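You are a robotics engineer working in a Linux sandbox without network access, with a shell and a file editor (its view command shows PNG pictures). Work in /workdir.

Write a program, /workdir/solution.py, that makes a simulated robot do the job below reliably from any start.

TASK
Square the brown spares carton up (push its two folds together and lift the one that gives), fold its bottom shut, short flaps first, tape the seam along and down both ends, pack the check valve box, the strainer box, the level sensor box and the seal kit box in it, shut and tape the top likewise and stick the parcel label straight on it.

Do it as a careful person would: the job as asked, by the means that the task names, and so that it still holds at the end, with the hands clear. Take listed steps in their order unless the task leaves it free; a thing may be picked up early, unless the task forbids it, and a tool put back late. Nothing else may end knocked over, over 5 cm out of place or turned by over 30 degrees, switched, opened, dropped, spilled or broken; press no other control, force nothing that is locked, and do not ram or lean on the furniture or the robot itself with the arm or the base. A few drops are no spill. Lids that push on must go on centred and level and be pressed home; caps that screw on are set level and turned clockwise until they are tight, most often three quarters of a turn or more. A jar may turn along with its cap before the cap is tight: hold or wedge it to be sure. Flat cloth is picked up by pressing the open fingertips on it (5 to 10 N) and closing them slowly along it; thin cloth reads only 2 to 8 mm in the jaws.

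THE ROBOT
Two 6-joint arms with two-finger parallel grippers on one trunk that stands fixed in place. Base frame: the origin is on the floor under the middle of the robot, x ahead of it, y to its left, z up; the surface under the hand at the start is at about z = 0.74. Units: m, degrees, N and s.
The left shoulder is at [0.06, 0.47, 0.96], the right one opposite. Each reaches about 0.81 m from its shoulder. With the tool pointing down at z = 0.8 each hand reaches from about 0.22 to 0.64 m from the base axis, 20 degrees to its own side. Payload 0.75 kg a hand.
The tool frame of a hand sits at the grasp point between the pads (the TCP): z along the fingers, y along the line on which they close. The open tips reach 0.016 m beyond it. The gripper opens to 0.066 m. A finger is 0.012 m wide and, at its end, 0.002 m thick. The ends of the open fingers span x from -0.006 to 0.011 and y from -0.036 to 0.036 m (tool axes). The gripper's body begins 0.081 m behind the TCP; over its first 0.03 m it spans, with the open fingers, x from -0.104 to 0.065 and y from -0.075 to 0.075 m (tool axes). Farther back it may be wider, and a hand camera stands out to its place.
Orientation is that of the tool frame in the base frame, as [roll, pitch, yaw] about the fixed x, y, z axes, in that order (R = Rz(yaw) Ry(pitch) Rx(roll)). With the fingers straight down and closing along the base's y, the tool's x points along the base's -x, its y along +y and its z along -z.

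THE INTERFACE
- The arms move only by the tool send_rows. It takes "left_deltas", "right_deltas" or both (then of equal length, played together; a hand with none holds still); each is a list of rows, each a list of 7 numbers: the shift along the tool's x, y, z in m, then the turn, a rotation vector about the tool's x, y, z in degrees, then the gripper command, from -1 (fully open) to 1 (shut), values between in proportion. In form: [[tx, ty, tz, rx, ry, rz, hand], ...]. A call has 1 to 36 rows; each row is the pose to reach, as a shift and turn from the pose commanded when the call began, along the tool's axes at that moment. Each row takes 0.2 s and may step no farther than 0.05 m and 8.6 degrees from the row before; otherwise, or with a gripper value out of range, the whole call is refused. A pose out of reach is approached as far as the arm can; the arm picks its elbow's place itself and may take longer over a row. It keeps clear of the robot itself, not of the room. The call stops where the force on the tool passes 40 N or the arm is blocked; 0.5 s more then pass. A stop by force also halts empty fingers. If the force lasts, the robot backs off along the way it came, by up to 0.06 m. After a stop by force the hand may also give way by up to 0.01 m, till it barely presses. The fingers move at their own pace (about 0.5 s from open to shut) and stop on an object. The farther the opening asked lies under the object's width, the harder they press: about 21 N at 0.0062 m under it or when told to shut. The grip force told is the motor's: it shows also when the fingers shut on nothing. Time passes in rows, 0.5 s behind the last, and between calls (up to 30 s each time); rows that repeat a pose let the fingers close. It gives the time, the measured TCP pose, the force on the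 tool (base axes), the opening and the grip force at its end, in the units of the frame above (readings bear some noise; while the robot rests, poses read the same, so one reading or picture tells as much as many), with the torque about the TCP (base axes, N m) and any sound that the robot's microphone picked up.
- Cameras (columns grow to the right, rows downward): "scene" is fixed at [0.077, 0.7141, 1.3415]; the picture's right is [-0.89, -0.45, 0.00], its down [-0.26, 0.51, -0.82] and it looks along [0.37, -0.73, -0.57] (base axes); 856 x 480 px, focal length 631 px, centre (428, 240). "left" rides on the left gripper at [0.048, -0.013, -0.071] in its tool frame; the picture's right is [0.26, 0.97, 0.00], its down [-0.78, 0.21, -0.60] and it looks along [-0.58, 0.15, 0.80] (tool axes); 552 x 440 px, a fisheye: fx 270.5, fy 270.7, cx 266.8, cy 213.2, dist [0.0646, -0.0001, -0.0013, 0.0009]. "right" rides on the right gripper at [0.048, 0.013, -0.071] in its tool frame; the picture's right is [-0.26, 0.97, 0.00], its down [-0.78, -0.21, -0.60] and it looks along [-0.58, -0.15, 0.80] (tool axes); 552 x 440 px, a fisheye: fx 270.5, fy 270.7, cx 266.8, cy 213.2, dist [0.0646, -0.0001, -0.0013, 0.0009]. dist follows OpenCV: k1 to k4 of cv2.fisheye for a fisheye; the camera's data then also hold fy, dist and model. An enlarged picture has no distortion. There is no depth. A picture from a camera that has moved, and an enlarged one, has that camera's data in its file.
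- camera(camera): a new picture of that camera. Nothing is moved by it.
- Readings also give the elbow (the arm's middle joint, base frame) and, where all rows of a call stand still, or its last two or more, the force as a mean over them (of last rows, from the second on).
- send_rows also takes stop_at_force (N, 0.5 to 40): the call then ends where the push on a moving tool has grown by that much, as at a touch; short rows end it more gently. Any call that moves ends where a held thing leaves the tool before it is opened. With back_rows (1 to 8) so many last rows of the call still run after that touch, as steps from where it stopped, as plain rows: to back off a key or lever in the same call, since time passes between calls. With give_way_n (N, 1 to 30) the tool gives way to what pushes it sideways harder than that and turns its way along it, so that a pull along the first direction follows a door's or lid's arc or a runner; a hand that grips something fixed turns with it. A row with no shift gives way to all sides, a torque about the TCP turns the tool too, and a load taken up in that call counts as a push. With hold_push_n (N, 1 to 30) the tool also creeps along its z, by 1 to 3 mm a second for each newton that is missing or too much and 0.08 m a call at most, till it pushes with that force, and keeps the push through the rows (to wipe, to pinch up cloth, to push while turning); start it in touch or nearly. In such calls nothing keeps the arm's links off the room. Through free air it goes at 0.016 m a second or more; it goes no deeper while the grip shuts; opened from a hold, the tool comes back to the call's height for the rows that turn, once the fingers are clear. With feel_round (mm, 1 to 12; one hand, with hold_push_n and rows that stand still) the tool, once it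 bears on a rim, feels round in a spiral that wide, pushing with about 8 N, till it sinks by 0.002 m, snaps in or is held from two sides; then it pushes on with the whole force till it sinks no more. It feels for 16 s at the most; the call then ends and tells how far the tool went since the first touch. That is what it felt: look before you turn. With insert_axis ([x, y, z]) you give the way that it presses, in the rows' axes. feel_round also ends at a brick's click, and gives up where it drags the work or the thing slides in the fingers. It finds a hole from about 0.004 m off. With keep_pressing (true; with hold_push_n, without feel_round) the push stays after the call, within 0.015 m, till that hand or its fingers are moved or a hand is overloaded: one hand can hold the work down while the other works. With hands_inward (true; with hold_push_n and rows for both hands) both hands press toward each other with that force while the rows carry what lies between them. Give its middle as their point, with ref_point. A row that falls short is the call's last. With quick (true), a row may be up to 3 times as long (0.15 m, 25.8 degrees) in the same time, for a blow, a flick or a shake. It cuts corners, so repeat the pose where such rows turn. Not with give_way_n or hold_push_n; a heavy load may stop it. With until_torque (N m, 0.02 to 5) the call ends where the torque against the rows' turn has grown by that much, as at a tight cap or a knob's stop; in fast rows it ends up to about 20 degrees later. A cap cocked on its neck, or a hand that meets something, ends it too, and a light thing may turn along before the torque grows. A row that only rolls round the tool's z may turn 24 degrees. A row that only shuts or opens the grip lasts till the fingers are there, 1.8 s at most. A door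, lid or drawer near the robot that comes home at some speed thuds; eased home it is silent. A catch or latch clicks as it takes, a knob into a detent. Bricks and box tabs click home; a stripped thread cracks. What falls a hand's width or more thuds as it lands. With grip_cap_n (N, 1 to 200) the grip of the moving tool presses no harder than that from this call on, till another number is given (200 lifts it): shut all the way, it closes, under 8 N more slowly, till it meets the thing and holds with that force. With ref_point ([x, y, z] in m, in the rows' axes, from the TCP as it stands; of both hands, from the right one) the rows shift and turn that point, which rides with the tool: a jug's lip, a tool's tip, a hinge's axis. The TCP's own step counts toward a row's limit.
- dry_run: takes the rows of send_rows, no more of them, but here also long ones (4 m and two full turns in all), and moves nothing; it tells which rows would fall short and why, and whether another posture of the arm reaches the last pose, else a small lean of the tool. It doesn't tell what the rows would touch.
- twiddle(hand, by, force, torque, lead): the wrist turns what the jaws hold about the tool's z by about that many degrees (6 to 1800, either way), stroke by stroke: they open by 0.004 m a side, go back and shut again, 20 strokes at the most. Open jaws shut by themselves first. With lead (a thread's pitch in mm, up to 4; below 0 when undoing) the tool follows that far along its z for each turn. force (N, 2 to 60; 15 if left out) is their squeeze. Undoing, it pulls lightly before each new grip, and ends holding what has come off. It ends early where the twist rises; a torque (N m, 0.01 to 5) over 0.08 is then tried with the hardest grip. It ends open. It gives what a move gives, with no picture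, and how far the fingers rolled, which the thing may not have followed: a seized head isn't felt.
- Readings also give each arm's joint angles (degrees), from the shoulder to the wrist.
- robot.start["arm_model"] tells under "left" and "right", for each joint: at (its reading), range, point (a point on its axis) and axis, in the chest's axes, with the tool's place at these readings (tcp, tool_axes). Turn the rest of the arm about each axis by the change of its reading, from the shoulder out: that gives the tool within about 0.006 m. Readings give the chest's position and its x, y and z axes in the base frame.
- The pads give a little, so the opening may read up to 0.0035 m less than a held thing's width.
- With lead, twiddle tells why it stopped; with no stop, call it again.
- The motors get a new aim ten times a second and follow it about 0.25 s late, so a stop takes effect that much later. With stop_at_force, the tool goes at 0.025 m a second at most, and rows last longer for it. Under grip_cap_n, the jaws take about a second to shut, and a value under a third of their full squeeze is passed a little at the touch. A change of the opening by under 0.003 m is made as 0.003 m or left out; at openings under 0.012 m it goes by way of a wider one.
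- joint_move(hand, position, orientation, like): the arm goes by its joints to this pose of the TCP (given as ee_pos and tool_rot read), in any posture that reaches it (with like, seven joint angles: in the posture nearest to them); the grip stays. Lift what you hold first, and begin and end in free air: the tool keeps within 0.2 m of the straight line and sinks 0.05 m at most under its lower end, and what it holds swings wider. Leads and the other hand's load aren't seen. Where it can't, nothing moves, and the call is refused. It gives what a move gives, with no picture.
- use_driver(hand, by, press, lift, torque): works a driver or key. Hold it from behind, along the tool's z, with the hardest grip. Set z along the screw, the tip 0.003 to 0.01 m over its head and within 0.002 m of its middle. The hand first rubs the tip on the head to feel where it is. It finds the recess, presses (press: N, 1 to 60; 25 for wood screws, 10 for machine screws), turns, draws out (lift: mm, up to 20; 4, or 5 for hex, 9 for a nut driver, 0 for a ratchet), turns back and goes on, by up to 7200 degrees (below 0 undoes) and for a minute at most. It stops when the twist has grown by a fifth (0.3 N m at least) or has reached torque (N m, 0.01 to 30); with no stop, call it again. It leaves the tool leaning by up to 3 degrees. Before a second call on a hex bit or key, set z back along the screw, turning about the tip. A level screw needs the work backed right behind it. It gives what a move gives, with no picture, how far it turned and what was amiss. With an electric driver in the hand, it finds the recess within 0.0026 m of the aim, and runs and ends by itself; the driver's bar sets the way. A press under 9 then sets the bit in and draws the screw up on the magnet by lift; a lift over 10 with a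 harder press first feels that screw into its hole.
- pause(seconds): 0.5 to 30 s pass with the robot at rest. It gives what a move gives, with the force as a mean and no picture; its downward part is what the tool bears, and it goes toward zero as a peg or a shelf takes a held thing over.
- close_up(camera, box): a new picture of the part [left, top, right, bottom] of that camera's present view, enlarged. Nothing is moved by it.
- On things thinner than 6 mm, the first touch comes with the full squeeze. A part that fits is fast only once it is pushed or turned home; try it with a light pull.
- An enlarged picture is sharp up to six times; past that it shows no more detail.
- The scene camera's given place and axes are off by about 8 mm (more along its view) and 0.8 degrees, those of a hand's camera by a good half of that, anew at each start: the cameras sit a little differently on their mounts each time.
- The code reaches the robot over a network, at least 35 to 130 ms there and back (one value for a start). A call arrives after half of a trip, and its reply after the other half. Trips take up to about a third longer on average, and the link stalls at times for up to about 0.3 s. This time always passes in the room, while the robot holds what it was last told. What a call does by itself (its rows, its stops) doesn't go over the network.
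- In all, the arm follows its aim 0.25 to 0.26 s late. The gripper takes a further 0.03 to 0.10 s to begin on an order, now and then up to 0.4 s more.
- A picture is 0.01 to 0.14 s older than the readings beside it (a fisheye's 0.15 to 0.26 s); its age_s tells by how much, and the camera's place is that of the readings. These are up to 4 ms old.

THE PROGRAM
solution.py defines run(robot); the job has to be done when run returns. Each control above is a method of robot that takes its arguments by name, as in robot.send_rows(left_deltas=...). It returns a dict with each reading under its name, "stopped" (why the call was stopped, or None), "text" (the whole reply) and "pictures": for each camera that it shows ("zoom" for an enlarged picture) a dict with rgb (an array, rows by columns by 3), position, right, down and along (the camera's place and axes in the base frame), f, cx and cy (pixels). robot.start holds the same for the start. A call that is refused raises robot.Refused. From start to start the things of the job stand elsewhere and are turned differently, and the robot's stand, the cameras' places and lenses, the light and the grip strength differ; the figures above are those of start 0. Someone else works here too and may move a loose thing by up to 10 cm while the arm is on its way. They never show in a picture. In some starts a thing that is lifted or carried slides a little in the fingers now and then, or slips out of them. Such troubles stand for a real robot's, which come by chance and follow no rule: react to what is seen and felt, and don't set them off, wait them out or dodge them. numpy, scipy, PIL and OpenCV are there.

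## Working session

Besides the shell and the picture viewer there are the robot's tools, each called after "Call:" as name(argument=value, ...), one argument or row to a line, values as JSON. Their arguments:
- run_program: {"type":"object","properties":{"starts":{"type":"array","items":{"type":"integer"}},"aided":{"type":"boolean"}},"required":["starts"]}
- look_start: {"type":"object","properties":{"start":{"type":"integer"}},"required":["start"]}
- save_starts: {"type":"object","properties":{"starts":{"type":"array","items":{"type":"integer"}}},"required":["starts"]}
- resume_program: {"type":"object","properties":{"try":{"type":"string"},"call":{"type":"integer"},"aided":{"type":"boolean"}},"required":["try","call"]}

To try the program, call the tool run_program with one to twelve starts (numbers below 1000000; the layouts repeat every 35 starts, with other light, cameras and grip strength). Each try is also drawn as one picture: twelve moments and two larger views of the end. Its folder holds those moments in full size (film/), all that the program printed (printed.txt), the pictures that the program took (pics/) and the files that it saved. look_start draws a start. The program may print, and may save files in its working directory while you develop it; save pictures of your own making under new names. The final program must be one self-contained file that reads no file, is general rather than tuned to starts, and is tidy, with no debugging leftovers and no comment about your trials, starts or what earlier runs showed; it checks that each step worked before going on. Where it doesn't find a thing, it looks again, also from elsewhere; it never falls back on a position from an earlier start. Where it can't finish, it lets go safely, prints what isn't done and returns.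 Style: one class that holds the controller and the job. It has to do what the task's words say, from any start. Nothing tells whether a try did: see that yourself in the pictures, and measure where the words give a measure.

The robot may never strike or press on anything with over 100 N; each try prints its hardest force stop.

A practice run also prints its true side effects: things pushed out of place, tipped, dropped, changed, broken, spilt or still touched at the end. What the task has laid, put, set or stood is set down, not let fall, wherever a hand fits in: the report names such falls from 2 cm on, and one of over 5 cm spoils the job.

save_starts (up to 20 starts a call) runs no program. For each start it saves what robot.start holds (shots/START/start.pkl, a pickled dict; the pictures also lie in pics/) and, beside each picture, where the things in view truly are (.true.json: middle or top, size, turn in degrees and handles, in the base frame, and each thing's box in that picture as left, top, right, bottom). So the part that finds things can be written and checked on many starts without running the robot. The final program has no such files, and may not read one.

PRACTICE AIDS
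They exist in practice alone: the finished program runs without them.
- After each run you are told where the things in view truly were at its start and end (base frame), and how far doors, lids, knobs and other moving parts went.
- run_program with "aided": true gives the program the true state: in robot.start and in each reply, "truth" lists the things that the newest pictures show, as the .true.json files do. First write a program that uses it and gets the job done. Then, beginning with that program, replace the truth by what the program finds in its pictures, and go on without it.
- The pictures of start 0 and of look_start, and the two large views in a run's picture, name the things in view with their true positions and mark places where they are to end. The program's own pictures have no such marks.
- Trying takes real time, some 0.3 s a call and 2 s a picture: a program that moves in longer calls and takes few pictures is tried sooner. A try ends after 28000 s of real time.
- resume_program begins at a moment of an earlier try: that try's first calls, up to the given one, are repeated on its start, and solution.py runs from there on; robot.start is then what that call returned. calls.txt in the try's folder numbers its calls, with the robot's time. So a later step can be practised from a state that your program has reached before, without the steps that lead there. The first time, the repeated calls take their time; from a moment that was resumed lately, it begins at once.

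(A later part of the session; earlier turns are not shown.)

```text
truly, at the start (base frame, m): brown spares carton middle [0.447, -0.102, 0.742], turned -105.0 degrees; check valve box middle [0.294, 0.027, 0.757], turned -85.0 degrees; brown spares carton inside top [0.406, -0.091, 0.818], turned -105.0 degrees; strainer box middle [0.333, 0.252, 0.76], turned 112.0 degrees; level sensor box middle [0.392, 0.095, 0.755], turned 125.0 degrees; seal kit box middle [0.424, 0.244, 0.754], turned -138.0 degrees; parcel label middle [0.568, 0.113, 0.815], turned -54.0 degrees; label feeder middle [0.588, 0.129, 0.777], turned -54.0 degrees; brown spares carton front bottom flap middle [0.364, -0.08, 0.742], turned to 0.0 degrees (shut 90.0, open 0.0); brown spares carton left bottom flap middle [0.376, -0.047, 0.748], turned to 0.0 degrees (shut 90.0, open 0.0); brown spares carton back bottom flap middle [0.325, -0.225, 0.751], turned to 0.0 degrees (shut 90.0, open 0.0); brown spares carton left wall middle [0.456, -0.068, 0.748], turned to 2.0 degrees (shut 90.0, open 0.0); brown spares carton back wall middle [0.409, -0.247, 0.751], turned to 178.0 degrees (shut 90.0, open 0.0); brown spares carton right bottom flap middle [0.32, -0.26, 0.744], turned to -0.0 degrees (shut 90.0, open 0.0); brown spares carton right wall middle [0.4, -0.281, 0.744], turned to 2.0 degrees (shut 90.0, open 0.0); brown spares carton left top flap middle [0.536, -0.089, 0.748], turned to 0.0 degrees (shut 90.0, open 0.0)
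truly, at the end (base frame, m): brown spares carton middle [0.447, -0.102, 0.742], turned -105.0 degrees; check valve box middle [0.294, 0.027, 0.757], turned -85.0 degrees; brown spares carton inside top [0.406, -0.091, 0.818], turned -105.0 degrees; level sensor box middle [0.392, 0.095, 0.755], turned 125.0 degrees; parcel label middle [0.568, 0.113, 0.815], turned -54.0 degrees; label feeder middle [0.588, 0.129, 0.777], turned -54.0 degrees; brown spares carton left wall middle [0.456, -0.068, 0.748], turned to 2.0 degrees (shut 90.0, open 0.0); brown spares carton left bottom flap middle [0.376, -0.047, 0.748], turned to 0.0 degrees (shut 90.0, open 0.0); brown spares carton left top flap middle [0.536, -0.089, 0.748], turned to 0.0 degrees (shut 90.0, open 0.0); brown spares carton front bottom flap middle [0.364, -0.08, 0.742], turned to 0.0 degrees (shut 90.0, open 0.0); brown spares carton front top flap middle [0.53, -0.124, 0.742], turned to 0.0 degrees (shut 90.0, open 0.0); blue tape gun middle [0.464, -0.593, 0.769], turned 28.0 degrees
truly, parts that move: brown spares carton front bottom flap turns from 90 (shut) to 0 (open) degrees: 0 at the start, 0 to 0 on the way, 0 at the end; brown spares carton left bottom flap turns from 90 (shut) to 0 (open) degrees: 0 at the start, 0 to 0 on the way, 0 at the end; brown spares carton back bottom flap turns from 90 (shut) to 0 (open) degrees: 0 at the start, 0 to 0 on the way, 0 at the end; brown spares carton left wall turns from 90 (shut) to 0 (open) degrees: 2 at the start, 2 to 2 on the way, 2 at the end; brown spares carton back wall turns from 90 (shut) to 0 (open) degrees: 178 at the start, 178 to 178 on the way, 178 at the end; brown spares carton right bottom flap turns from 90 (shut) to 0 (open)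 degrees: -0 at the start, -0 to -0 on the way, -0 at the end; brown spares carton right wall turns from 90 (shut) to 0 (open) degrees: 2 at the start, 2 to 2 on the way, 2 at the end; brown spares carton left top flap turns from 90 (shut) to 0 (open) degrees: 0 at the start, 0 to 0 on the way, 0 at the end

start 11: the program ran to its end; ended at 148 s after 58 calls; force stops 0; side effects: none; picture: runs/053_start11/film.png
truly, at the start (base frame, m): brown spares carton middle [0.362, -0.049, 0.742], turned -79.0 degrees; check valve box middle [0.559, 0.004, 0.757], turned -131.0 degrees; brown spares carton inside top [0.321, -0.057, 0.818], turned -79.0 degrees; strainer box middle [0.437, 0.267, 0.76], turned 85.0 degrees; level sensor box middle [0.447, 0.163, 0.755], turned 18.0 degrees; seal kit box middle [0.355, 0.248, 0.754], turned 9.0 degrees; parcel label middle [0.601, 0.179, 0.815], turned -97.0 degrees; brown spares carton left wall middle [0.355, -0.014, 0.748], turned to 2.0 degrees (shut 90.0, open 0.0); brown spares carton left bottom flap middle [0.275, -0.03, 0.748], turned to 0.0 degrees (shut 90.0, open 0.0); brown spares carton front bottom flap middle [0.278, -0.066, 0.742], turned to 0.0 degrees (shut 90.0, open 0.0); brown spares carton left top flap middle [0.436, 0.002, 0.748], turned to 0.0 degrees (shut 90.0, open 0.0); brown spares carton back wall middle [0.392, -0.196, 0.751], turned to 178.0 degrees (shut 90.0, open 0.0); brown spares carton front top flap middle [0.447, -0.032, 0.742], turned to 0.0 degrees (shut 90.0, open 0.0); brown spares carton back bottom flap middle [0.307, -0.213, 0.751], turned to 0.0 degrees (shut 90.0, open 0.0); brown spares carton back top flap middle [0.476, -0.179, 0.751],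 turned to 0.0 degrees (shut 90.0, open 0.0); brown spares carton right wall middle [0.399, -0.23, 0.744], turned to 2.0 degrees (shut 90.0, open 0.0)
truly, at the end (base frame, m): check valve box middle [0.559, 0.004, 0.757], turned -131.0 degrees; brown spares carton inside top [0.321, -0.057, 0.818], turned -79.0 degrees; strainer box middle [0.437, 0.267, 0.76], turned 85.0 degrees; level sensor box middle [0.447, 0.163, 0.755], turned 18.0 degrees; seal kit box middle [0.355, 0.248, 0.754], turned 9.0 degrees; parcel label middle [0.601, 0.179, 0.815], turned -97.0 degrees; label feeder middle [0.627, 0.175, 0.777], turned -97.0 degrees; brown spares carton left top flap middle [0.436, 0.002, 0.748], turned to 0.0 degrees (shut 90.0, open 0.0); brown spares carton front top flap middle [0.447, -0.032, 0.742], turned to 0.0 degrees (shut 90.0, open 0.0); brown spares carton left wall middle [0.355, -0.014, 0.748], turned to 2.0 degrees (shut 90.0, open 0.0); brown spares carton left bottom flap middle [0.275, -0.03, 0.748], turned to 0.0 degrees (shut 90.0, open 0.0); brown spares carton front bottom flap middle [0.278, -0.066, 0.742], turned to 0.0 degrees (shut 90.0, open 0.0); brown spares carton back top flap middle [0.476, -0.179, 0.751], turned to 0.0 degrees (shut 90.0, open 0.0); carton leaflet middle [0.807, -0.057, 0.873], turned -91.0 degrees; brown spares carton back wall middle [0.392, -0.196, 0.751], turned to 178.0 degrees (shut 90.0, open 0.0); brown spares carton right top flap middle [0.48, -0.214, 0.744], turned to -0.0 degrees (shut 90.0, open 0.0)
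truly, parts that move: brown spares carton left wall turns from 90 (shut) to 0 (open) degrees: 2 at the start, 2 to 2 on the way, 2 at the end; brown spares carton left bottom flap turns from 90 (shut) to 0 (open) degrees: 0 at the start, 0 to 0 on the way, 0 at the end; brown spares carton front bottom flap turns from 90 (shut) to 0 (open) degrees: 0 at the start, 0 to 0 on the way, 0 at the end; brown spares carton left top flap turns from 90 (shut) to 0 (open) degrees: 0 at the start, 0 to 0 on the way, 0 at the end; brown spares carton back wall turns from 90 (shut) to 0 (open) degrees: 178 at the start, 178 to 178 on the way, 178 at the end; brown spares carton front top flap turns from 90 (shut) to 0 (open) degrees: 0 at the start, 0 to 0 on the way, 0 at the end; brown spares carton back bottom flap turns from 90 (shut) to 0 (open) degrees: 0 at the start, 0 to 0 on the way, 0 at the end; brown spares carton back top flap turns from 90 (shut) to 0 (open) degrees: 0 at the start, 0 to 0 on the way, 0 at the end

start 18: the program ran to its end; ended at 130 s after 60 calls; force stops 0; side effects: none; picture: runs/053_start18/film.png
truly, at the start (base frame, m): brown spares carton middle [0.328, -0.2, 0.742], turned -90.0 degrees; check valve box middle [0.625, 0.08, 0.757], turned -113.0 degrees; brown spares carton inside top [0.286, -0.201, 0.818], turned -90.0 degrees; strainer box middle [0.472, 0.209, 0.76], turned 97.0 degrees; level sensor box middle [0.381, 0.194, 0.755], turned -120.0 degrees; seal kit box middle [0.28, 0.061, 0.754], turned 90.0 degrees; parcel label middle [0.454, 0.062, 0.815], turned -117.0 degrees; label feeder middle [0.478, 0.051, 0.777], turned -117.0 degrees; brown spares carton left wall middle [0.328, -0.165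, 0.748], turned to 2.0 degrees (shut 90.0, open 0.0); brown spares carton left top flap middle [0.41, -0.165, 0.748], turned to 0.0 degrees (shut 90.0, open 0.0); brown spares carton front top flap middle [0.414, -0.2, 0.742], turned to 0.0 degrees (shut 90.0, open 0.0); brown spares carton left bottom flap middle [0.245, -0.166, 0.748], turned to 0.0 degrees (shut 90.0, open 0.0); brown spares carton back wall middle [0.329, -0.35, 0.751], turned to 178.0 degrees (shut 90.0, open 0.0); brown spares carton front bottom flap middle [0.242, -0.201, 0.742], turned to 0.0 degrees (shut 90.0, open 0.0); brown spares carton back top flap middle [0.415, -0.35, 0.751], turned to 0.0 degrees (shut 90.0, open 0.0); brown spares carton back bottom flap middle [0.242, -0.351, 0.751], turned to 0.0 degrees (shut 90.0, open 0.0)
truly, at the end (base frame, m): brown spares carton middle [0.328, -0.2, 0.742], turned -90.0 degrees; check valve box middle [0.625, 0.08, 0.757], turned -113.0 degrees; brown spares carton inside top [0.286, -0.201, 0.818], turned -90.0 degrees; strainer box middle [0.472, 0.209, 0.76], turned 97.0 degrees; level sensor box middle [0.381, 0.194, 0.755], turned -120.0 degrees; seal kit box middle [0.28, 0.061, 0.754], turned 90.0 degrees; parcel label middle [0.454, 0.062, 0.815], turned -117.0 degrees; label feeder middle [0.478, 0.051, 0.777], turned -117.0 degrees; brown spares carton left wall middle [0.328, -0.165, 0.748], turned to 2.0 degrees (shut 90.0, open 0.0); brown spares carton left top flap middle [0.41, -0.165, 0.748], turned to 0.0 degrees (shut 90.0, open 0.0); brown spares carton left bottom flap middle [0.245, -0.166, 0.748], turned to 0.0 degrees (shut 90.0, open 0.0); brown spares carton front top flap middle [0.414, -0.2, 0.742], turned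 to 0.0 degrees (shut 90.0, open 0.0); brown spares carton front bottom flap middle [0.242, -0.201, 0.742], turned to 0.0 degrees (shut 90.0, open 0.0)
truly, parts that move: brown spares carton left wall turns from 90 (shut) to 0 (open) degrees: 2 at the start, 2 to 2 on the way, 2 at the end; brown spares carton left top flap turns from 90 (shut) to 0 (open) degrees: 0 at the start, 0 to 0 on the way, 0 at the end; brown spares carton front top flap turns from 90 (shut) to 0 (open) degrees: 0 at the start, 0 to 0 on the way, 0 at the end; brown spares carton left bottom flap turns from 90 (shut) to 0 (open) degrees: 0 at the start, 0 to 0 on the way, 0 at the end; brown spares carton back wall turns from 90 (shut) to 0 (open) degrees: 178 at the start, 178 to 178 on the way, 178 at the end; brown spares carton front bottom flap turns from 90 (shut) to 0 (open) degrees: 0 at the start, 0 to 0 on the way, 0 at the end; brown spares carton back top flap turns from 90 (shut) to 0 (open) degrees: 0 at the start, 0 to 0 on the way, 0 at the end; brown spares carton back bottom flap turns from 90 (shut) to 0 (open) degrees: 0 at the start, 0 to 0 on the way, 0 at the end

start 19: the program ran to its end; ended at 156 s after 63 calls; force stops 0; side effects: none; picture: runs/053_start19/film.png
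truly, at the start (base frame, m): brown spares carton middle [0.51, -0.125, 0.742], turned -90.0 degrees; check valve box middle [0.399, 0.026, 0.757], turned 174.0 degrees; brown spares carton inside top [0.468, -0.125, 0.818], turned -90.0 degrees; strainer box middle [0.384, 0.181, 0.76], turned 132.0 degrees; level sensor box middle [0.559, 0.066, 0.755], turned -58.0 degrees; seal kit box middle [0.53, 0.169, 0.754], turned -127.0 degrees; parcel label middle [0.66, 0.13, 0.815], turned -90.0 degrees; brown spares carton back bottom flap middle [0.424, -0.275, 0.751], turned to 0.0 degrees (shut 90.0, open 0.0); brown spares carton front bottom flap middle [0.424, -0.125, 0.742], turned to 0.0 degrees (shut 90.0, open 0.0); brown spares carton left bottom flap middle [0.428, -0.09, 0.748], turned to 0.0 degrees (shut 90.0, open 0.0); brown spares carton right bottom flap middle [0.428, -0.31, 0.744], turned to -0.0 degrees (shut 90.0, open 0.0); brown spares carton back wall middle [0.51, -0.275, 0.751], turned to 178.0 degrees (shut 90.0, open 0.0); brown spares carton left wall middle [0.51, -0.09, 0.748], turned to 2.0 degrees (shut 90.0, open 0.0); brown spares carton right wall middle [0.51, -0.31, 0.744], turned to 2.0 degrees (shut 90.0, open 0.0); brown spares carton back top flap middle [0.596, -0.275, 0.751], turned to 0.0 degrees (shut 90.0, open 0.0); label feeder middle [0.686, 0.13, 0.777], turned -90.0 degrees
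truly, at the end (base frame, m): check valve box middle [0.399, 0.026, 0.757], turned 174.0 degrees; brown spares carton inside top [0.468, -0.125, 0.818], turned -90.0 degrees; strainer box middle [0.384, 0.181, 0.76], turned 132.0 degrees; level sensor box middle [0.559, 0.066, 0.755], turned -58.0 degrees; seal kit box middle [0.53, 0.169, 0.754], turned -127.0 degrees; parcel label middle [0.66, 0.13, 0.815], turned -90.0 degrees; label feeder middle [0.686, 0.13, 0.777], turned -90.0 degrees; brown spares carton left wall middle [0.51, -0.09, 0.748], turned to 2.0 degrees (shut 90.0, open 0.0); brown spares carton left top flap middle [0.592, -0.09, 0.748], turned to 0.0 degrees (shut 90.0, open 0.0); brown spares carton left bottom flap middle [0.428, -0.09, 0.748], turned to 0.0 degrees (shut 90.0, open 0.0); brown spares carton front top flap middle [0.596, -0.125, 0.742], turned to 0.0 degrees (shut 90.0, open 0.0); brown spares carton front bottom flap middle [0.424, -0.125, 0.742], turned to 0.0 degrees (shut 90.0, open 0.0); brown spares carton back wall middle [0.51, -0.275, 0.751], turned to 178.0 degrees (shut 90.0, open 0.0); brown spares carton back top flap middle [0.596, -0.275, 0.751], turned to 0.0 degrees (shut 90.0, open 0.0); brown spares carton back bottom flap middle [0.424, -0.275, 0.751], turned to 0.0 degrees (shut 90.0, open 0.0)
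truly, parts that move: brown spares carton back bottom flap turns from 90 (shut) to 0 (open) degrees: 0 at the start, 0 to 0 on the way, 0 at the end; brown spares carton front bottom flap turns from 90 (shut) to 0 (open) degrees: 0 at the start, 0 to 0 on the way, 0 at the end; brown spares carton left bottom flap turns from 90 (shut) to 0 (open) degrees: 0 at the start, 0 to 0 on the way, 0 at the end; brown spares carton right bottom flap turns from 90 (shut) to 0 (open) degrees: -0 at the start, -0 to -0 on the way, -0 at the end; brown spares carton back wall turns from 90 (shut) to 0 (open) degrees: 178 at the start, 178 to 178 on the way, 178 at the end; brown spares carton left wall turns from 90 (shut) to 0 (open) degrees: 2 at the start, 2 to 2 on the way, 2 at the end; brown spares carton right wall turns from 90 (shut) to 0 (open) degrees: 2 at the start, 2 to 2 on the way, 2 at the end; brown spares carton back top flap turns from 90 (shut) to 0 (open) degrees: 0 at the start, 0 to 0 on the way, 0 at the end

start 21: the program ran to its end; ended at 162 s after 62 calls; force stops 0; side effects: none; picture: runs/053_start21/film.png
truly, at the start (base frame, m): brown spares carton middle [0.488, -0.055, 0.742], turned -91.0 degrees; check valve box middle [0.398, 0.332, 0.757], turned -56.0 degrees; brown spares carton inside top [0.446, -0.054, 0.818], turned -91.0 degrees; strainer box middle [0.331, 0.2, 0.76], turned -121.0 degrees; level sensor box middle [0.417, 0.093, 0.755], turned -175.0 degrees; seal kit box middle [0.466, 0.237, 0.754], turned -45.0 degrees; parcel label middle [0.56, 0.18, 0.815], turned -90.0 degrees; label feeder middle [0.586, 0.18, 0.777], turned -90.0 degrees; brown spares carton front bottom flap middle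 [0.401, -0.053, 0.742], turned to 0.0 degrees (shut 90.0, open 0.0); brown spares carton left bottom flap middle [0.406, -0.018, 0.748], turned to 0.0 degrees (shut 90.0, open 0.0); brown spares carton back bottom flap middle [0.398, -0.203, 0.751], turned to 0.0 degrees (shut 90.0, open 0.0); brown spares carton left wall middle [0.489, -0.02, 0.748], turned to 2.0 degrees (shut 90.0, open 0.0); brown spares carton back wall middle [0.484, -0.205, 0.751], turned to 178.0 degrees (shut 90.0, open 0.0); brown spares carton left top flap middle [0.571, -0.022, 0.748], turned to 0.0 degrees (shut 90.0, open 0.0); brown spares carton front top flap middle [0.574, -0.057, 0.742], turned to 0.0 degrees (shut 90.0, open 0.0); brown spares carton back top flap middle [0.57, -0.207, 0.751], turned to 0.0 degrees (shut 90.0, open 0.0)
truly, at the end (base frame, m): check valve box middle [0.398, 0.332, 0.757], turned -56.0 degrees; brown spares carton inside top [0.446, -0.054, 0.818], turned -91.0 degrees; strainer box middle [0.331, 0.2, 0.76], turned -121.0 degrees; level sensor box middle [0.417, 0.093, 0.755], turned -175.0 degrees; seal kit box middle [0.466, 0.237, 0.754], turned -45.0 degrees; parcel label middle [0.56, 0.18, 0.815], turned -90.0 degrees; label feeder middle [0.586, 0.18, 0.777], turned -90.0 degrees; brown spares carton left bottom flap middle [0.406, -0.018, 0.748], turned to 0.0 degrees (shut 90.0, open 0.0); brown spares carton left wall middle [0.489, -0.02, 0.748], turned to 2.0 degrees (shut 90.0, open 0.0); brown spares carton left top flap middle [0.571, -0.022, 0.748], turned to 0.0 degrees (shut 90.0, open 0.0); brown spares carton front bottom flap middle [0.401, -0.053, 0.742], turned to 0.0 degrees (shut 90.0, open 0.0); brown spares carton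 front top flap middle [0.574, -0.057, 0.742], turned to 0.0 degrees (shut 90.0, open 0.0); brown spares carton back bottom flap middle [0.398, -0.203, 0.751], turned to 0.0 degrees (shut 90.0, open 0.0); brown spares carton back wall middle [0.484, -0.205, 0.751], turned to 178.0 degrees (shut 90.0, open 0.0); brown spares carton back top flap middle [0.57, -0.207, 0.751], turned to 0.0 degrees (shut 90.0, open 0.0); blue tape gun middle [0.429, -0.466, 0.769], turned 10.0 degrees
truly, parts that move: brown spares carton front bottom flap turns from 90 (shut) to 0 (open) degrees: 0 at the start, 0 to 0 on the way, 0 at the end; brown spares carton left bottom flap turns from 90 (shut) to 0 (open) degrees: 0 at the start, 0 to 0 on the way, 0 at the end; brown spares carton back bottom flap turns from 90 (shut) to 0 (open) degrees: 0 at the start, 0 to 0 on the way, 0 at the end; brown spares carton left wall turns from 90 (shut) to 0 (open) degrees: 2 at the start, 2 to 2 on the way, 2 at the end; brown spares carton back wall turns from 90 (shut) to 0 (open) degrees: 178 at the start, 178 to 178 on the way, 178 at the end; brown spares carton left top flap turns from 90 (shut) to 0 (open) degrees: 0 at the start, 0 to 0 on the way, 0 at the end; brown spares carton front top flap turns from 90 (shut) to 0 (open) degrees: 0 at the start, 0 to 0 on the way, 0 at the end; brown spares carton back top flap turns from 90 (shut) to 0 (open) degrees: 0 at the start, 0 to 0 on the way, 0 at the end

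start 27: the program ran to its end; ended at 158 s after 65 calls; force stops 1, the hardest at 45 N; side effects: none; picture: runs/053_start27/film.png
truly, at the start (base frame, m): brown spares carton middle [0.449, -0.117, 0.742], turned -105.0 degrees; check valve box middle [0.296, 0.051, 0.757], turned 126.0 degrees; brown spares carton inside top [0.408, -0.105, 0.818], turned -105.0 degrees; strainer box middle [0.328, 0.285, 0.76], turned -150.0 degrees; level sensor box middle [0.49, 0.291, 0.755], turned 99.0 degrees; seal kit box middle [0.397, 0.208, 0.754], turned 167.0 degrees; parcel label middle [0.517, 0.115, 0.815], turned -89.0 degrees; label feeder middle [0.543, 0.116, 0.777], turned -89.0 degrees; brown spares carton left bottom flap middle [0.378, -0.061, 0.748], turned to 0.0 degrees (shut 90.0, open 0.0); brown spares carton front bottom flap middle [0.365, -0.094, 0.742], turned to 0.0 degrees (shut 90.0, open 0.0); brown spares carton back bottom flap middle [0.326, -0.238, 0.751], turned to 0.0 degrees (shut 90.0, open 0.0); brown spares carton left wall middle [0.458, -0.083, 0.748], turned to 2.0 degrees (shut 90.0, open 0.0); brown spares carton right bottom flap middle [0.32, -0.273, 0.744], turned to -0.0 degrees (shut 90.0, open 0.0); brown spares carton back wall middle [0.409, -0.261, 0.751], turned to 178.0 degrees (shut 90.0, open 0.0); brown spares carton right wall middle [0.4, -0.295, 0.744], turned to 2.0 degrees (shut 90.0, open 0.0); brown spares carton left top flap middle [0.537, -0.105, 0.748], turned to 0.0 degrees (shut 90.0, open 0.0)
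truly, at the end (base frame, m): check valve box middle [0.296, 0.051, 0.757], turned 126.0 degrees; brown spares carton inside top [0.428, -0.108, 0.818], turned -110.0 degrees; level sensor box middle [0.49, 0.291, 0.755], turned 99.0 degrees; seal kit box middle [0.397, 0.208, 0.754], turned 167.0 degrees; parcel label middle [0.517, 0.115, 0.815], turned -89.0 degrees; label feeder middle [0.543, 0.116, 0.777], turned -89.0 degrees; brown spares carton left bottom flap middle [0.402, -0.061, 0.748], turned to 0.0 degrees (shut 90.0, open 0.0); brown spares carton front bottom flap middle [0.386, -0.093, 0.742], turned to 0.0 degrees (shut 90.0, open 0.0); brown spares carton left wall middle [0.479, -0.089, 0.748], turned to 2.0 degrees (shut 90.0, open 0.0); brown spares carton left top flap middle [0.557, -0.117, 0.748], turned to 0.0 degrees (shut 90.0, open 0.0); brown spares carton front top flap middle [0.549, -0.151, 0.742], turned to 0.2 degrees (shut 90.0, open 0.0); brown spares carton back bottom flap middle [0.335, -0.234, 0.751], turned to 0.0 degrees (shut 90.0, open 0.0); brown spares carton back wall middle [0.417, -0.263, 0.751], turned to 178.0 degrees (shut 90.0, open 0.0); brown spares carton right bottom flap middle [0.327, -0.268, 0.744], turned to 0.0 degrees (shut 90.0, open 0.0); brown spares carton right wall middle [0.405, -0.296, 0.744], turned to 2.0 degrees (shut 90.0, open 0.0); brown spares carton back top flap middle [0.498, -0.292, 0.751], turned to 0.4 degrees (shut 90.0, open 0.0)
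truly, parts that move: brown spares carton left bottom flap turns from 90 (shut) to 0 (open) degrees: 0 at the start, 0 to 0 on the way, 0 at the end; brown spares carton front bottom flap turns from 90 (shut) to 0 (open) degrees: 0 at the start, 0 to 0 on the way, 0 at the end; brown spares carton back bottom flap turns from 90 (shut) to 0 (open) degrees: 0 at the start, 0 to 0 on the way, 0 at the end; brown spares carton left wall turns from 90 (shut) to 0 (open) degrees: 2 at the start, 2 to 2 on the way, 2 at the end; brown spares carton right bottom flap turns from 90 (shut) to 0 (open) degrees: -0 at the start, -0 to -0 on the way, 0 at the end; brown spares carton back wall turns from 90 (shut) to 0 (open) degrees: 178 at the start, 178 to 178 on the way, 178 at the end; brown spares carton right wall turns from 90 (shut) to 0 (open) degrees: 2 at the start, 2 to 2 on the way, 2 at the end; brown spares carton left top flap turns from 90 (shut) to 0 (open) degrees: 0 at the start, 0 to 0 on the way, 0 at the end

start 31: the program ran to its end; ended at 136 s after 63 calls; force stops 0; side effects: pk valve is still touched; picture: runs/053_start31/film.png
truly, at the start (base frame, m): brown spares carton middle [0.41, -0.175, 0.742], turned -90.0 degrees; check valve box middle [0.264, 0.044, 0.757], turned -168.0 degrees; brown spares carton inside top [0.368, -0.175, 0.818], turned -90.0 degrees; strainer box middle [0.444, 0.045, 0.76], turned 72.0 degrees; level sensor box middle [0.413, 0.179, 0.755], turned 7.0 degrees; seal kit box middle [0.507, 0.205, 0.754], turned 52.0 degrees; parcel label middle [0.56, 0.08, 0.815], turned -90.0 degrees; brown spares carton back wall middle [0.41, -0.325, 0.751], turned to 178.0 degrees (shut 90.0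, open 0.0); brown spares carton left wall middle [0.41, -0.14, 0.748], turned to 2.0 degrees (shut 90.0, open 0.0); brown spares carton back top flap middle [0.496, -0.325, 0.751], turned to 0.0 degrees (shut 90.0, open 0.0); brown spares carton back bottom flap middle [0.324, -0.325, 0.751], turned to 0.0 degrees (shut 90.0, open 0.0); brown spares carton front top flap middle [0.496, -0.175, 0.742], turned to 0.0 degrees (shut 90.0, open 0.0); brown spares carton right wall middle [0.41, -0.36, 0.744], turned to 2.0 degrees (shut 90.0, open 0.0); brown spares carton left top flap middle [0.492, -0.14, 0.748], turned to 0.0 degrees (shut 90.0, open 0.0); brown spares carton front bottom flap middle [0.324, -0.175, 0.742], turned to 0.0 degrees (shut 90.0, open 0.0); brown spares carton left bottom flap middle [0.328, -0.14, 0.748], turned to 0.0 degrees (shut 90.0, open 0.0)
truly, at the end (base frame, m): brown spares carton middle [0.403, -0.035, 0.742], turned -116.0 degrees; check valve box middle [0.215, 0.107, 0.757], turned -136.0 degrees; brown spares carton inside top [0.365, -0.017, 0.818], turned -116.0 degrees; strainer box middle [0.478, 0.085, 0.76], turned 64.0 degrees; level sensor box middle [0.413, 0.179, 0.755], turned 7.0 degrees; seal kit box middle [0.507, 0.205, 0.754], turned 52.0 degrees; parcel label middle [0.56, 0.08, 0.815], turned -90.0 degrees; brown spares carton back top flap middle [0.416, -0.208, 0.751], turned to 0.5 degrees (shut 90.0, open 0.0); brown spares carton front top flap middle [0.48, -0.073, 0.742], turned to 1.1 degrees (shut 90.0, open 0.0); brown spares carton left top flap middle [0.492, -0.039, 0.749], turned to -1.0 degrees (shut 90.0, open 0.0); brown spares carton right top flap middle [0.397, -0.238, 0.744], turned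 to -0.0 degrees (shut 90.0, open 0.0); brown spares carton back wall middle [0.338, -0.17, 0.751], turned to 178.0 degrees (shut 90.0, open 0.0); brown spares carton left wall middle [0.418, -0.004, 0.748], turned to 2.0 degrees (shut 90.0, open 0.0); brown spares carton right wall middle [0.323, -0.202, 0.744], turned to 2.0 degrees (shut 90.0, open 0.0); brown spares carton left bottom flap middle [0.343, 0.032, 0.748], turned to 0.0 degrees (shut 90.0, open 0.0); label feeder middle [0.586, 0.08, 0.777], turned -90.0 degrees
truly, parts that move: brown spares carton back wall turns from 90 (shut) to 0 (open) degrees: 178 at the start, 178 to 178 on the way, 178 at the end; brown spares carton left wall turns from 90 (shut) to 0 (open) degrees: 2 at the start, 2 to 2 on the way, 2 at the end; brown spares carton back top flap turns from 90 (shut) to 0 (open) degrees: 0 at the start, 0 to 0.5 on the way, 0.5 at the end; brown spares carton back bottom flap turns from 90 (shut) to 0 (open) degrees: 0 at the start, 0 to 0.1 on the way, 0.1 at the end; brown spares carton front top flap turns from 90 (shut) to 0 (open) degrees: 0 at the start, 0 to 1.1 on the way, 1.1 at the end; brown spares carton right wall turns from 90 (shut) to 0 (open) degrees: 2 at the start, 2 to 2 on the way, 2 at the end; brown spares carton left top flap turns from 90 (shut) to 0 (open) degrees: 0 at the start, -1.1 to 0.1 on the way, -1 at the end; brown spares carton front bottom flap turns from 90 (shut) to 0 (open) degrees: 0 at the start, 0 to 0.3 on the way, 0.2 at the end

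start 33: the program ran to its end; ended at 132 s after 59 calls; force stops 0; side effects: none; picture: runs/053_start33/film.png
truly, at the start (base frame, m): brown spares carton middle [0.403, -0.142, 0.742], turned -99.0 degrees; check valve box middle [0.283, 0.07, 0.757], turned -81.0 degrees; brown spares carton inside top [0.362, -0.135, 0.818], turned -99.0 degrees; strainer box middle [0.357, 0.275, 0.76], turned -164.0 degrees; level sensor box middle [0.392, 0.046, 0.755], turned 81.0 degrees; seal kit box middle [0.564, -0.003, 0.754], turned -124.0 degrees; parcel label middle [0.497, 0.119, 0.815], turned -58.0 degrees; label feeder middle [0.519, 0.132, 0.777], turned -58.0 degrees; brown spares carton back wall middle [0.38, -0.29, 0.751], turned to 178.0 degrees (shut 90.0, open 0.0); brown spares carton back bottom flap middle [0.295, -0.277, 0.751], turned to 0.0 degrees (shut 90.0, open 0.0); brown spares carton left wall middle [0.409, -0.107, 0.748], turned to 2.0 degrees (shut 90.0, open 0.0); brown spares carton front bottom flap middle [0.318, -0.129, 0.742], turned to 0.0 degrees (shut 90.0, open 0.0); brown spares carton left bottom flap middle [0.327, -0.094, 0.748], turned to 0.0 degrees (shut 90.0, open 0.0); brown spares carton back top flap middle [0.466, -0.303, 0.751], turned to 0.0 degrees (shut 90.0, open 0.0); brown spares carton right bottom flap middle [0.293, -0.312, 0.744], turned to -0.0 degrees (shut 90.0, open 0.0); brown spares carton front top flap middle [0.489, -0.155, 0.742], turned to 0.0 degrees (shut 90.0, open 0.0)
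truly, at the end (base frame, m): brown spares carton middle [0.403, -0.142, 0.742], turned -99.0 degrees; check valve box middle [0.283, 0.07, 0.757], turned -81.0 degrees; brown spares carton inside top [0.362, -0.135, 0.818], turned -99.0 degrees; strainer box middle [0.357, 0.275, 0.76], turned -164.0 degrees; level sensor box middle [0.392, 0.046, 0.755], turned 81.0 degrees; seal kit box middle [0.564, -0.003, 0.754], turned -124.0 degrees; parcel label middle [0.497, 0.119, 0.815], turned -58.0 degrees; label feeder middle [0.519, 0.132, 0.777], turned -58.0 degrees; brown spares carton left wall middle [0.409, -0.107, 0.748], turned to 2.0 degrees (shut 90.0, open 0.0); brown spares carton left bottom flap middle [0.327, -0.094, 0.748], turned to 0.0 degrees (shut 90.0, open 0.0); brown spares carton left top flap middle [0.49, -0.12, 0.748], turned to 0.0 degrees (shut 90.0, open 0.0); brown spares carton front bottom flap middle [0.318, -0.129, 0.742], turned to 0.0 degrees (shut 90.0, open 0.0); brown spares carton front top flap middle [0.489, -0.155, 0.742], turned to 0.0 degrees (shut 90.0, open 0.0); brown spares carton back wall middle [0.38, -0.29, 0.751], turned to 178.0 degrees (shut 90.0, open 0.0); brown spares carton back bottom flap middle [0.295, -0.277, 0.751], turned to 0.0 degrees (shut 90.0, open 0.0); brown spares carton back top flap middle [0.466, -0.303, 0.751], turned to 0.0 degrees (shut 90.0, open 0.0)
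truly, parts that move: brown spares carton back wall turns from 90 (shut) to 0 (open) degrees: 178 at the start, 178 to 178 on the way, 178 at the end; brown spares carton back bottom flap turns from 90 (shut) to 0 (open) degrees: 0 at the start, 0 to 0 on the way, 0 at the end; brown spares carton left wall turns from 90 (shut) to 0 (open) degrees: 2 at the start, 2 to 2 on the way, 2 at the end; brown spares carton front bottom flap turns from 90 (shut) to 0 (open) degrees: 0 at the start, 0 to 0 on the way, 0 at the end; brown spares carton left bottom flap turns from 90 (shut) to 0 (open) degrees: 0 at the start, 0 to 0 on the way, 0 at the end; brown spares carton back top flap turns from 90 (shut) to 0 (open) degrees: 0 at the start, 0 to 0 on the way, 0 at the end; brown spares carton right bottom flap turns from 90 (shut) to 0 (open) degrees: -0 at the start, -0 to -0 on the way, -0 at the end; brown spares carton front top flap turns from 90 (shut) to 0 (open) degrees: 0 at the start, 0 to 0 on the way, 0 at the end

start 34: the program ran to its end; ended at 147 s after 62 calls; force stops 0; side effects: none; picture: runs/053_start34/film.png
truly, at the start (base frame, m): brown spares carton middle [0.474, -0.068, 0.742], turned -101.0 degrees; check valve box middle [0.329, 0.354, 0.757], turned 109.0 degrees; brown spares carton inside top [0.432, -0.06, 0.818], turned -101.0 degrees; strainer box middle [0.361, 0.238, 0.76], turned -35.0 degrees; level sensor box middle [0.487, 0.119, 0.755], turned -102.0 degrees; seal kit box middle [0.394, 0.162, 0.754], turned 8.0 degrees; parcel label middle [0.627, 0.192, 0.815], turned -89.0 degrees; brown spares carton back bottom flap middle [0.36, -0.198, 0.751], turned to 0.0 degrees (shut 90.0,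 open 0.0); brown spares carton front bottom flap middle [0.389, -0.051, 0.742], turned to 0.0 degrees (shut 90.0, open 0.0); brown spares carton left bottom flap middle [0.4, -0.018, 0.748], turned to 0.0 degrees (shut 90.0, open 0.0); brown spares carton back wall middle [0.445, -0.215, 0.751], turned to 178.0 degrees (shut 90.0, open 0.0); brown spares carton left wall middle [0.481, -0.033, 0.748], turned to 2.0 degrees (shut 90.0, open 0.0); label feeder middle [0.653, 0.193, 0.777], turned -89.0 degrees; brown spares carton back top flap middle [0.53, -0.232, 0.751], turned to 0.0 degrees (shut 90.0, open 0.0); brown spares carton front top flap middle [0.558, -0.085, 0.742], turned to 0.0 degrees (shut 90.0, open 0.0); brown spares carton left top flap middle [0.561, -0.049, 0.748], turned to 0.0 degrees (shut 90.0, open 0.0)
truly, at the end (base frame, m): check valve box middle [0.329, 0.354, 0.757], turned 109.0 degrees; brown spares carton inside top [0.432, -0.06, 0.818], turned -101.0 degrees; strainer box middle [0.361, 0.238, 0.76], turned -35.0 degrees; level sensor box middle [0.487, 0.119, 0.755], turned -102.0 degrees; seal kit box middle [0.394, 0.162, 0.754], turned 8.0 degrees; parcel label middle [0.627, 0.192, 0.815], turned -89.0 degrees; label feeder middle [0.653, 0.193, 0.777], turned -89.0 degrees; brown spares carton left wall middle [0.481, -0.033, 0.748], turned to 2.0 degrees (shut 90.0, open 0.0); brown spares carton left bottom flap middle [0.4, -0.018, 0.748], turned to 0.0 degrees (shut 90.0, open 0.0); brown spares carton left top flap middle [0.561, -0.049, 0.748], turned to 0.0 degrees (shut 90.0, open 0.0); brown spares carton front bottom flap middle [0.389, -0.051, 0.742], turned to 0.0 degrees (shut 90.0, open 0.0); brown spares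 carton front top flap middle [0.558, -0.085, 0.742], turned to 0.0 degrees (shut 90.0, open 0.0); carton leaflet middle [0.737, -0.144, 0.873], turned -95.0 degrees; brown spares carton back wall middle [0.445, -0.215, 0.751], turned to 178.0 degrees (shut 90.0, open 0.0); brown spares carton back bottom flap middle [0.36, -0.198, 0.751], turned to 0.0 degrees (shut 90.0, open 0.0); brown spares carton back top flap middle [0.53, -0.232, 0.751], turned to 0.0 degrees (shut 90.0, open 0.0)
truly, parts that move: brown spares carton back bottom flap turns from 90 (shut) to 0 (open) degrees: 0 at the start, 0 to 0 on the way, 0 at the end; brown spares carton front bottom flap turns from 90 (shut) to 0 (open) degrees: 0 at the start, 0 to 0 on the way, 0 at the end; brown spares carton left bottom flap turns from 90 (shut) to 0 (open) degrees: 0 at the start, 0 to 0 on the way, 0 at the end; brown spares carton back wall turns from 90 (shut) to 0 (open) degrees: 178 at the start, 178 to 178 on the way, 178 at the end; brown spares carton left wall turns from 90 (shut) to 0 (open) degrees: 2 at the start, 2 to 2 on the way, 2 at the end; brown spares carton back top flap turns from 90 (shut) to 0 (open) degrees: 0 at the start, 0 to 0 on the way, 0 at the end; brown spares carton front top flap turns from 90 (shut) to 0 (open) degrees: 0 at the start, 0 to 0 on the way, 0 at the end; brown spares carton left top flap turns from 90 (shut) to 0 (open) degrees: 0 at the start, 0 to 0 on the way, 0 at the end
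```

```bash
cd /workdir && for k in 2 27 31; do echo == $k; cut -c1-260 runs/053_start$k/log.txt; done; grep -n "stop\|Stop" runs/053_start27/calls.txt | head; sed -n 1,6p runs/053_start31/calls.txt | cut -c1-200
```

```text
== 2
left 28 [[91, 17, 115, -83, 50, 32], [75, 33, 85, -31, 21, 130], [44, 14, 127, -77, -40, 135], [89, 17, 122, 61, -29, 49], [44, 14, 127, 103, 40, -45], [91, 17, 115, 97, -50, -148], [63, 36, 67, -4, 32, -144], [45, 13, 106, -103, -39, -130]]
right 187 [[-88, -16, 166, 27, 86, -75], [-23, -68, 156, 29, 71, -87], [12, 30, 86, 25, 74, -147], [144, -8, 159, -55, 75, -117], [77, -23, 160, 104, -32, 21], [76, 45, 68, -30, 101, 109], [88, -35, 136, -33, 63, 160], [-22, -9, 160, -110, -48, 69]]
TEXT 30 ["right hand out of reach, approached as far as the arm can: row 13 (row 13: the arm would meet the robot's body; short by 0.021 m and 5.0 degrees)"] ['stopped', 'text', 'time_s', 'right hand out of reach, approached as far as the arm can', "right join
TEXT 36 ["right hand out of reach, approached as far as the arm can: row 26 (row 26: the arm would meet the robot's body; short by 0.005 m and 3.0 degrees)"] ['stopped', 'text', 'time_s', 'right hand out of reach, approached as far as the arm can', "right join
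TEXT 40 ["right hand out of reach, approached as far as the arm can: row 23 (row 23: the arm would meet the robot's body; short by 0.008 m and 2.0 degrees)"] ['stopped', 'text', 'time_s', 'right hand out of reach, approached as far as the arm can', "right join
TEXT 46 ["right hand out of reach, approached as far as the arm can: row 16 (row 16: the arm would meet the robot's body; short by 0.017 m and 4.0 degrees)"] ['stopped', 'text', 'time_s', 'right hand out of reach, approached as far as the arm can', "right join
TEXT 48 ['right hand out of reach, approached as far as the arm can: row 19 (row 19: joint 6 at its end (1 is at the shoulder); short by 0.007 m and 7.0 degrees)'] ['stopped', 'text', 'time_s', 'right hand out of reach, approached as far as the arm can', "righ
t 143.8 wall 96.28375744819641
== 27
left 34 [[101, 49, 57, -58, 91, 19], [79, 32, 93, -60, 38, 62], [35, 13, 129, -84, -46, 136], [35, 13, 129, 96, 46, -44], [37, 43, 73, 51, 47, -114], [87, 11, 125, 90, -46, -143], [37, 11, 108, -105, -46, -133], [87, 15, 100, 109, -50, 129]]
right 158 [[-31, -43, 158, 62, 78, 38], [72, -12, 151, 98, -29, 23], [48, -69, 162, -31, 32, -114], [127, -6, 157, -69, 67, -122], [54, 46, 57, -23, 89, -153], [-11, 2, 144, 73, 44, -160], [84, 26, 104, -42, 76, 104], [15, -20, 158, -101, -31, 158]]
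TEXT 38 ["right hand out of reach, approached as far as the arm can: row 14 (row 14: the arm would meet the robot's body; short by 0.005 m and 4.0 degrees)"] ['stopped', 'text', 'time_s', 'right hand out of reach, approached as far as the arm can', "right join
TEXT 42 ["right hand out of reach, approached as far as the arm can: row 34 (row 34: the arm would meet the robot's body; short by 0.004 m and 2.0 degrees)"] ['stopped', 'text', 'time_s', 'right hand out of reach, approached as far as the arm can', "right join
STOP 42 stopped in row 34 (right hand): the force on the tool passed its limit at 45 N (the readin
t 157.8 wall 94.16923522949219
== 31
left 27 [[89, 26, 83, -66, 54, -57], [46, 15, 102, -105, -39, -127], [43, 48, 63, 47, 45, -104], [45, 16, 124, 103, 39, -43], [89, 19, 118, 62, -28, 46], [37, 31, 74, 64, 51, 124], [45, 16, 124, -77, -39, 137], [90, 20, 111, 97, -49, -150]]
right 186 [[-86, -12, 163, 29, 85, -74], [44, 46, 57, -18, 96, -135], [148, -11, 162, -52, 76, -116], [72, -26, 162, 104, -29, 17], [-28, 43, 69, 51, 101, 146], [86, 18, 119, -42, 73, 110], [110, -62, 157, -35, 80, 114], [-77, -72, 163, 59, 104, 111]]
TEXT 30 ["right hand out of reach, approached as far as the arm can: row 13 (row 13: the arm would meet the robot's body; short by 0.021 m and 7.0 degrees)"] ['stopped', 'text', 'time_s', 'right hand out of reach, approached as far as the arm can', "right join
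TEXT 34 ["right hand out of reach, approached as far as the arm can: row 4 (row 4: the arm would meet the robot's body; short by 0.01 m and 2.0 degrees)"] ['stopped', 'text', 'time_s', 'right hand out of reach, approached as far as the arm can', "right joints 
TEXT 37 ['right hand out of reach, approached as far as the arm can: row 16 (row 16: joint 6 at its end (1 is at the shoulder); short by 0.005 m and 2.0 degrees)'] ['stopped', 'text', 'time_s', 'right hand out of reach, approached as far as the arm can', "righ
TEXT 39 ['right hand out of reach, approached as far as the arm can: row 2 (row 2: joint 6 at its end (1 is at the shoulder); short by 0.024 m and 7.0 degrees)'] ['stopped', 'text', 'time_s', 'right hand out of reach, approached as far as the arm can', "right 
TEXT 41 ['right hand out of reach, approached as far as the arm can: row 1 (row 1: joint 6 at its end (1 is at the shoulder); short by 0.035 m and 4.0 degrees)'] ['stopped', 'text', 'time_s', 'right hand out of reach, approached as far as the arm can', "right 
TEXT 44 ['right hand out of reach, approached as far as the arm can: row 1 (row 1: joint 6 at its end (1 is at the shoulder); short by 0.028 m and 6.0 degrees)'] ['stopped', 'text', 'time_s', 'right hand out of reach, approached as far as the arm can', "right 
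TEXT 46 ["right hand out of reach, approached as far as the arm can: row 12 (row 12: the arm would meet the robot's body; short by 0.007 m and 6.0 degrees)"] ['stopped', 'text', 'time_s', 'right hand out of reach, approached as far as the arm can', "right join
TEXT 48 ['right hand out of reach, approached as far as the arm can: row 7 (row 7: joint 6 at its end (1 is at the shoulder); short by 0.016 m and 4.0 degrees)'] ['stopped', 'text', 'time_s', 'right hand out of reach, approached as far as the arm can', "right 
TEXT 50 ['right hand out of reach, approached as far as the arm can: row 1 (row 1: joint 6 at its end (1 is at the shoulder); short by 0.009 m and 2.0 degrees)'] ['stopped', 'text', 'time_s', 'right hand out of reach, approached as far as the arm can', "right 
t 136.0 wall 93.06059241294861
1 0.8 s joint_move
2 2.9 s send_rows
3 3.0 s camera
4 5.0 s send_rows
5 5.2 s camera
6 7.7 s send_rows
```

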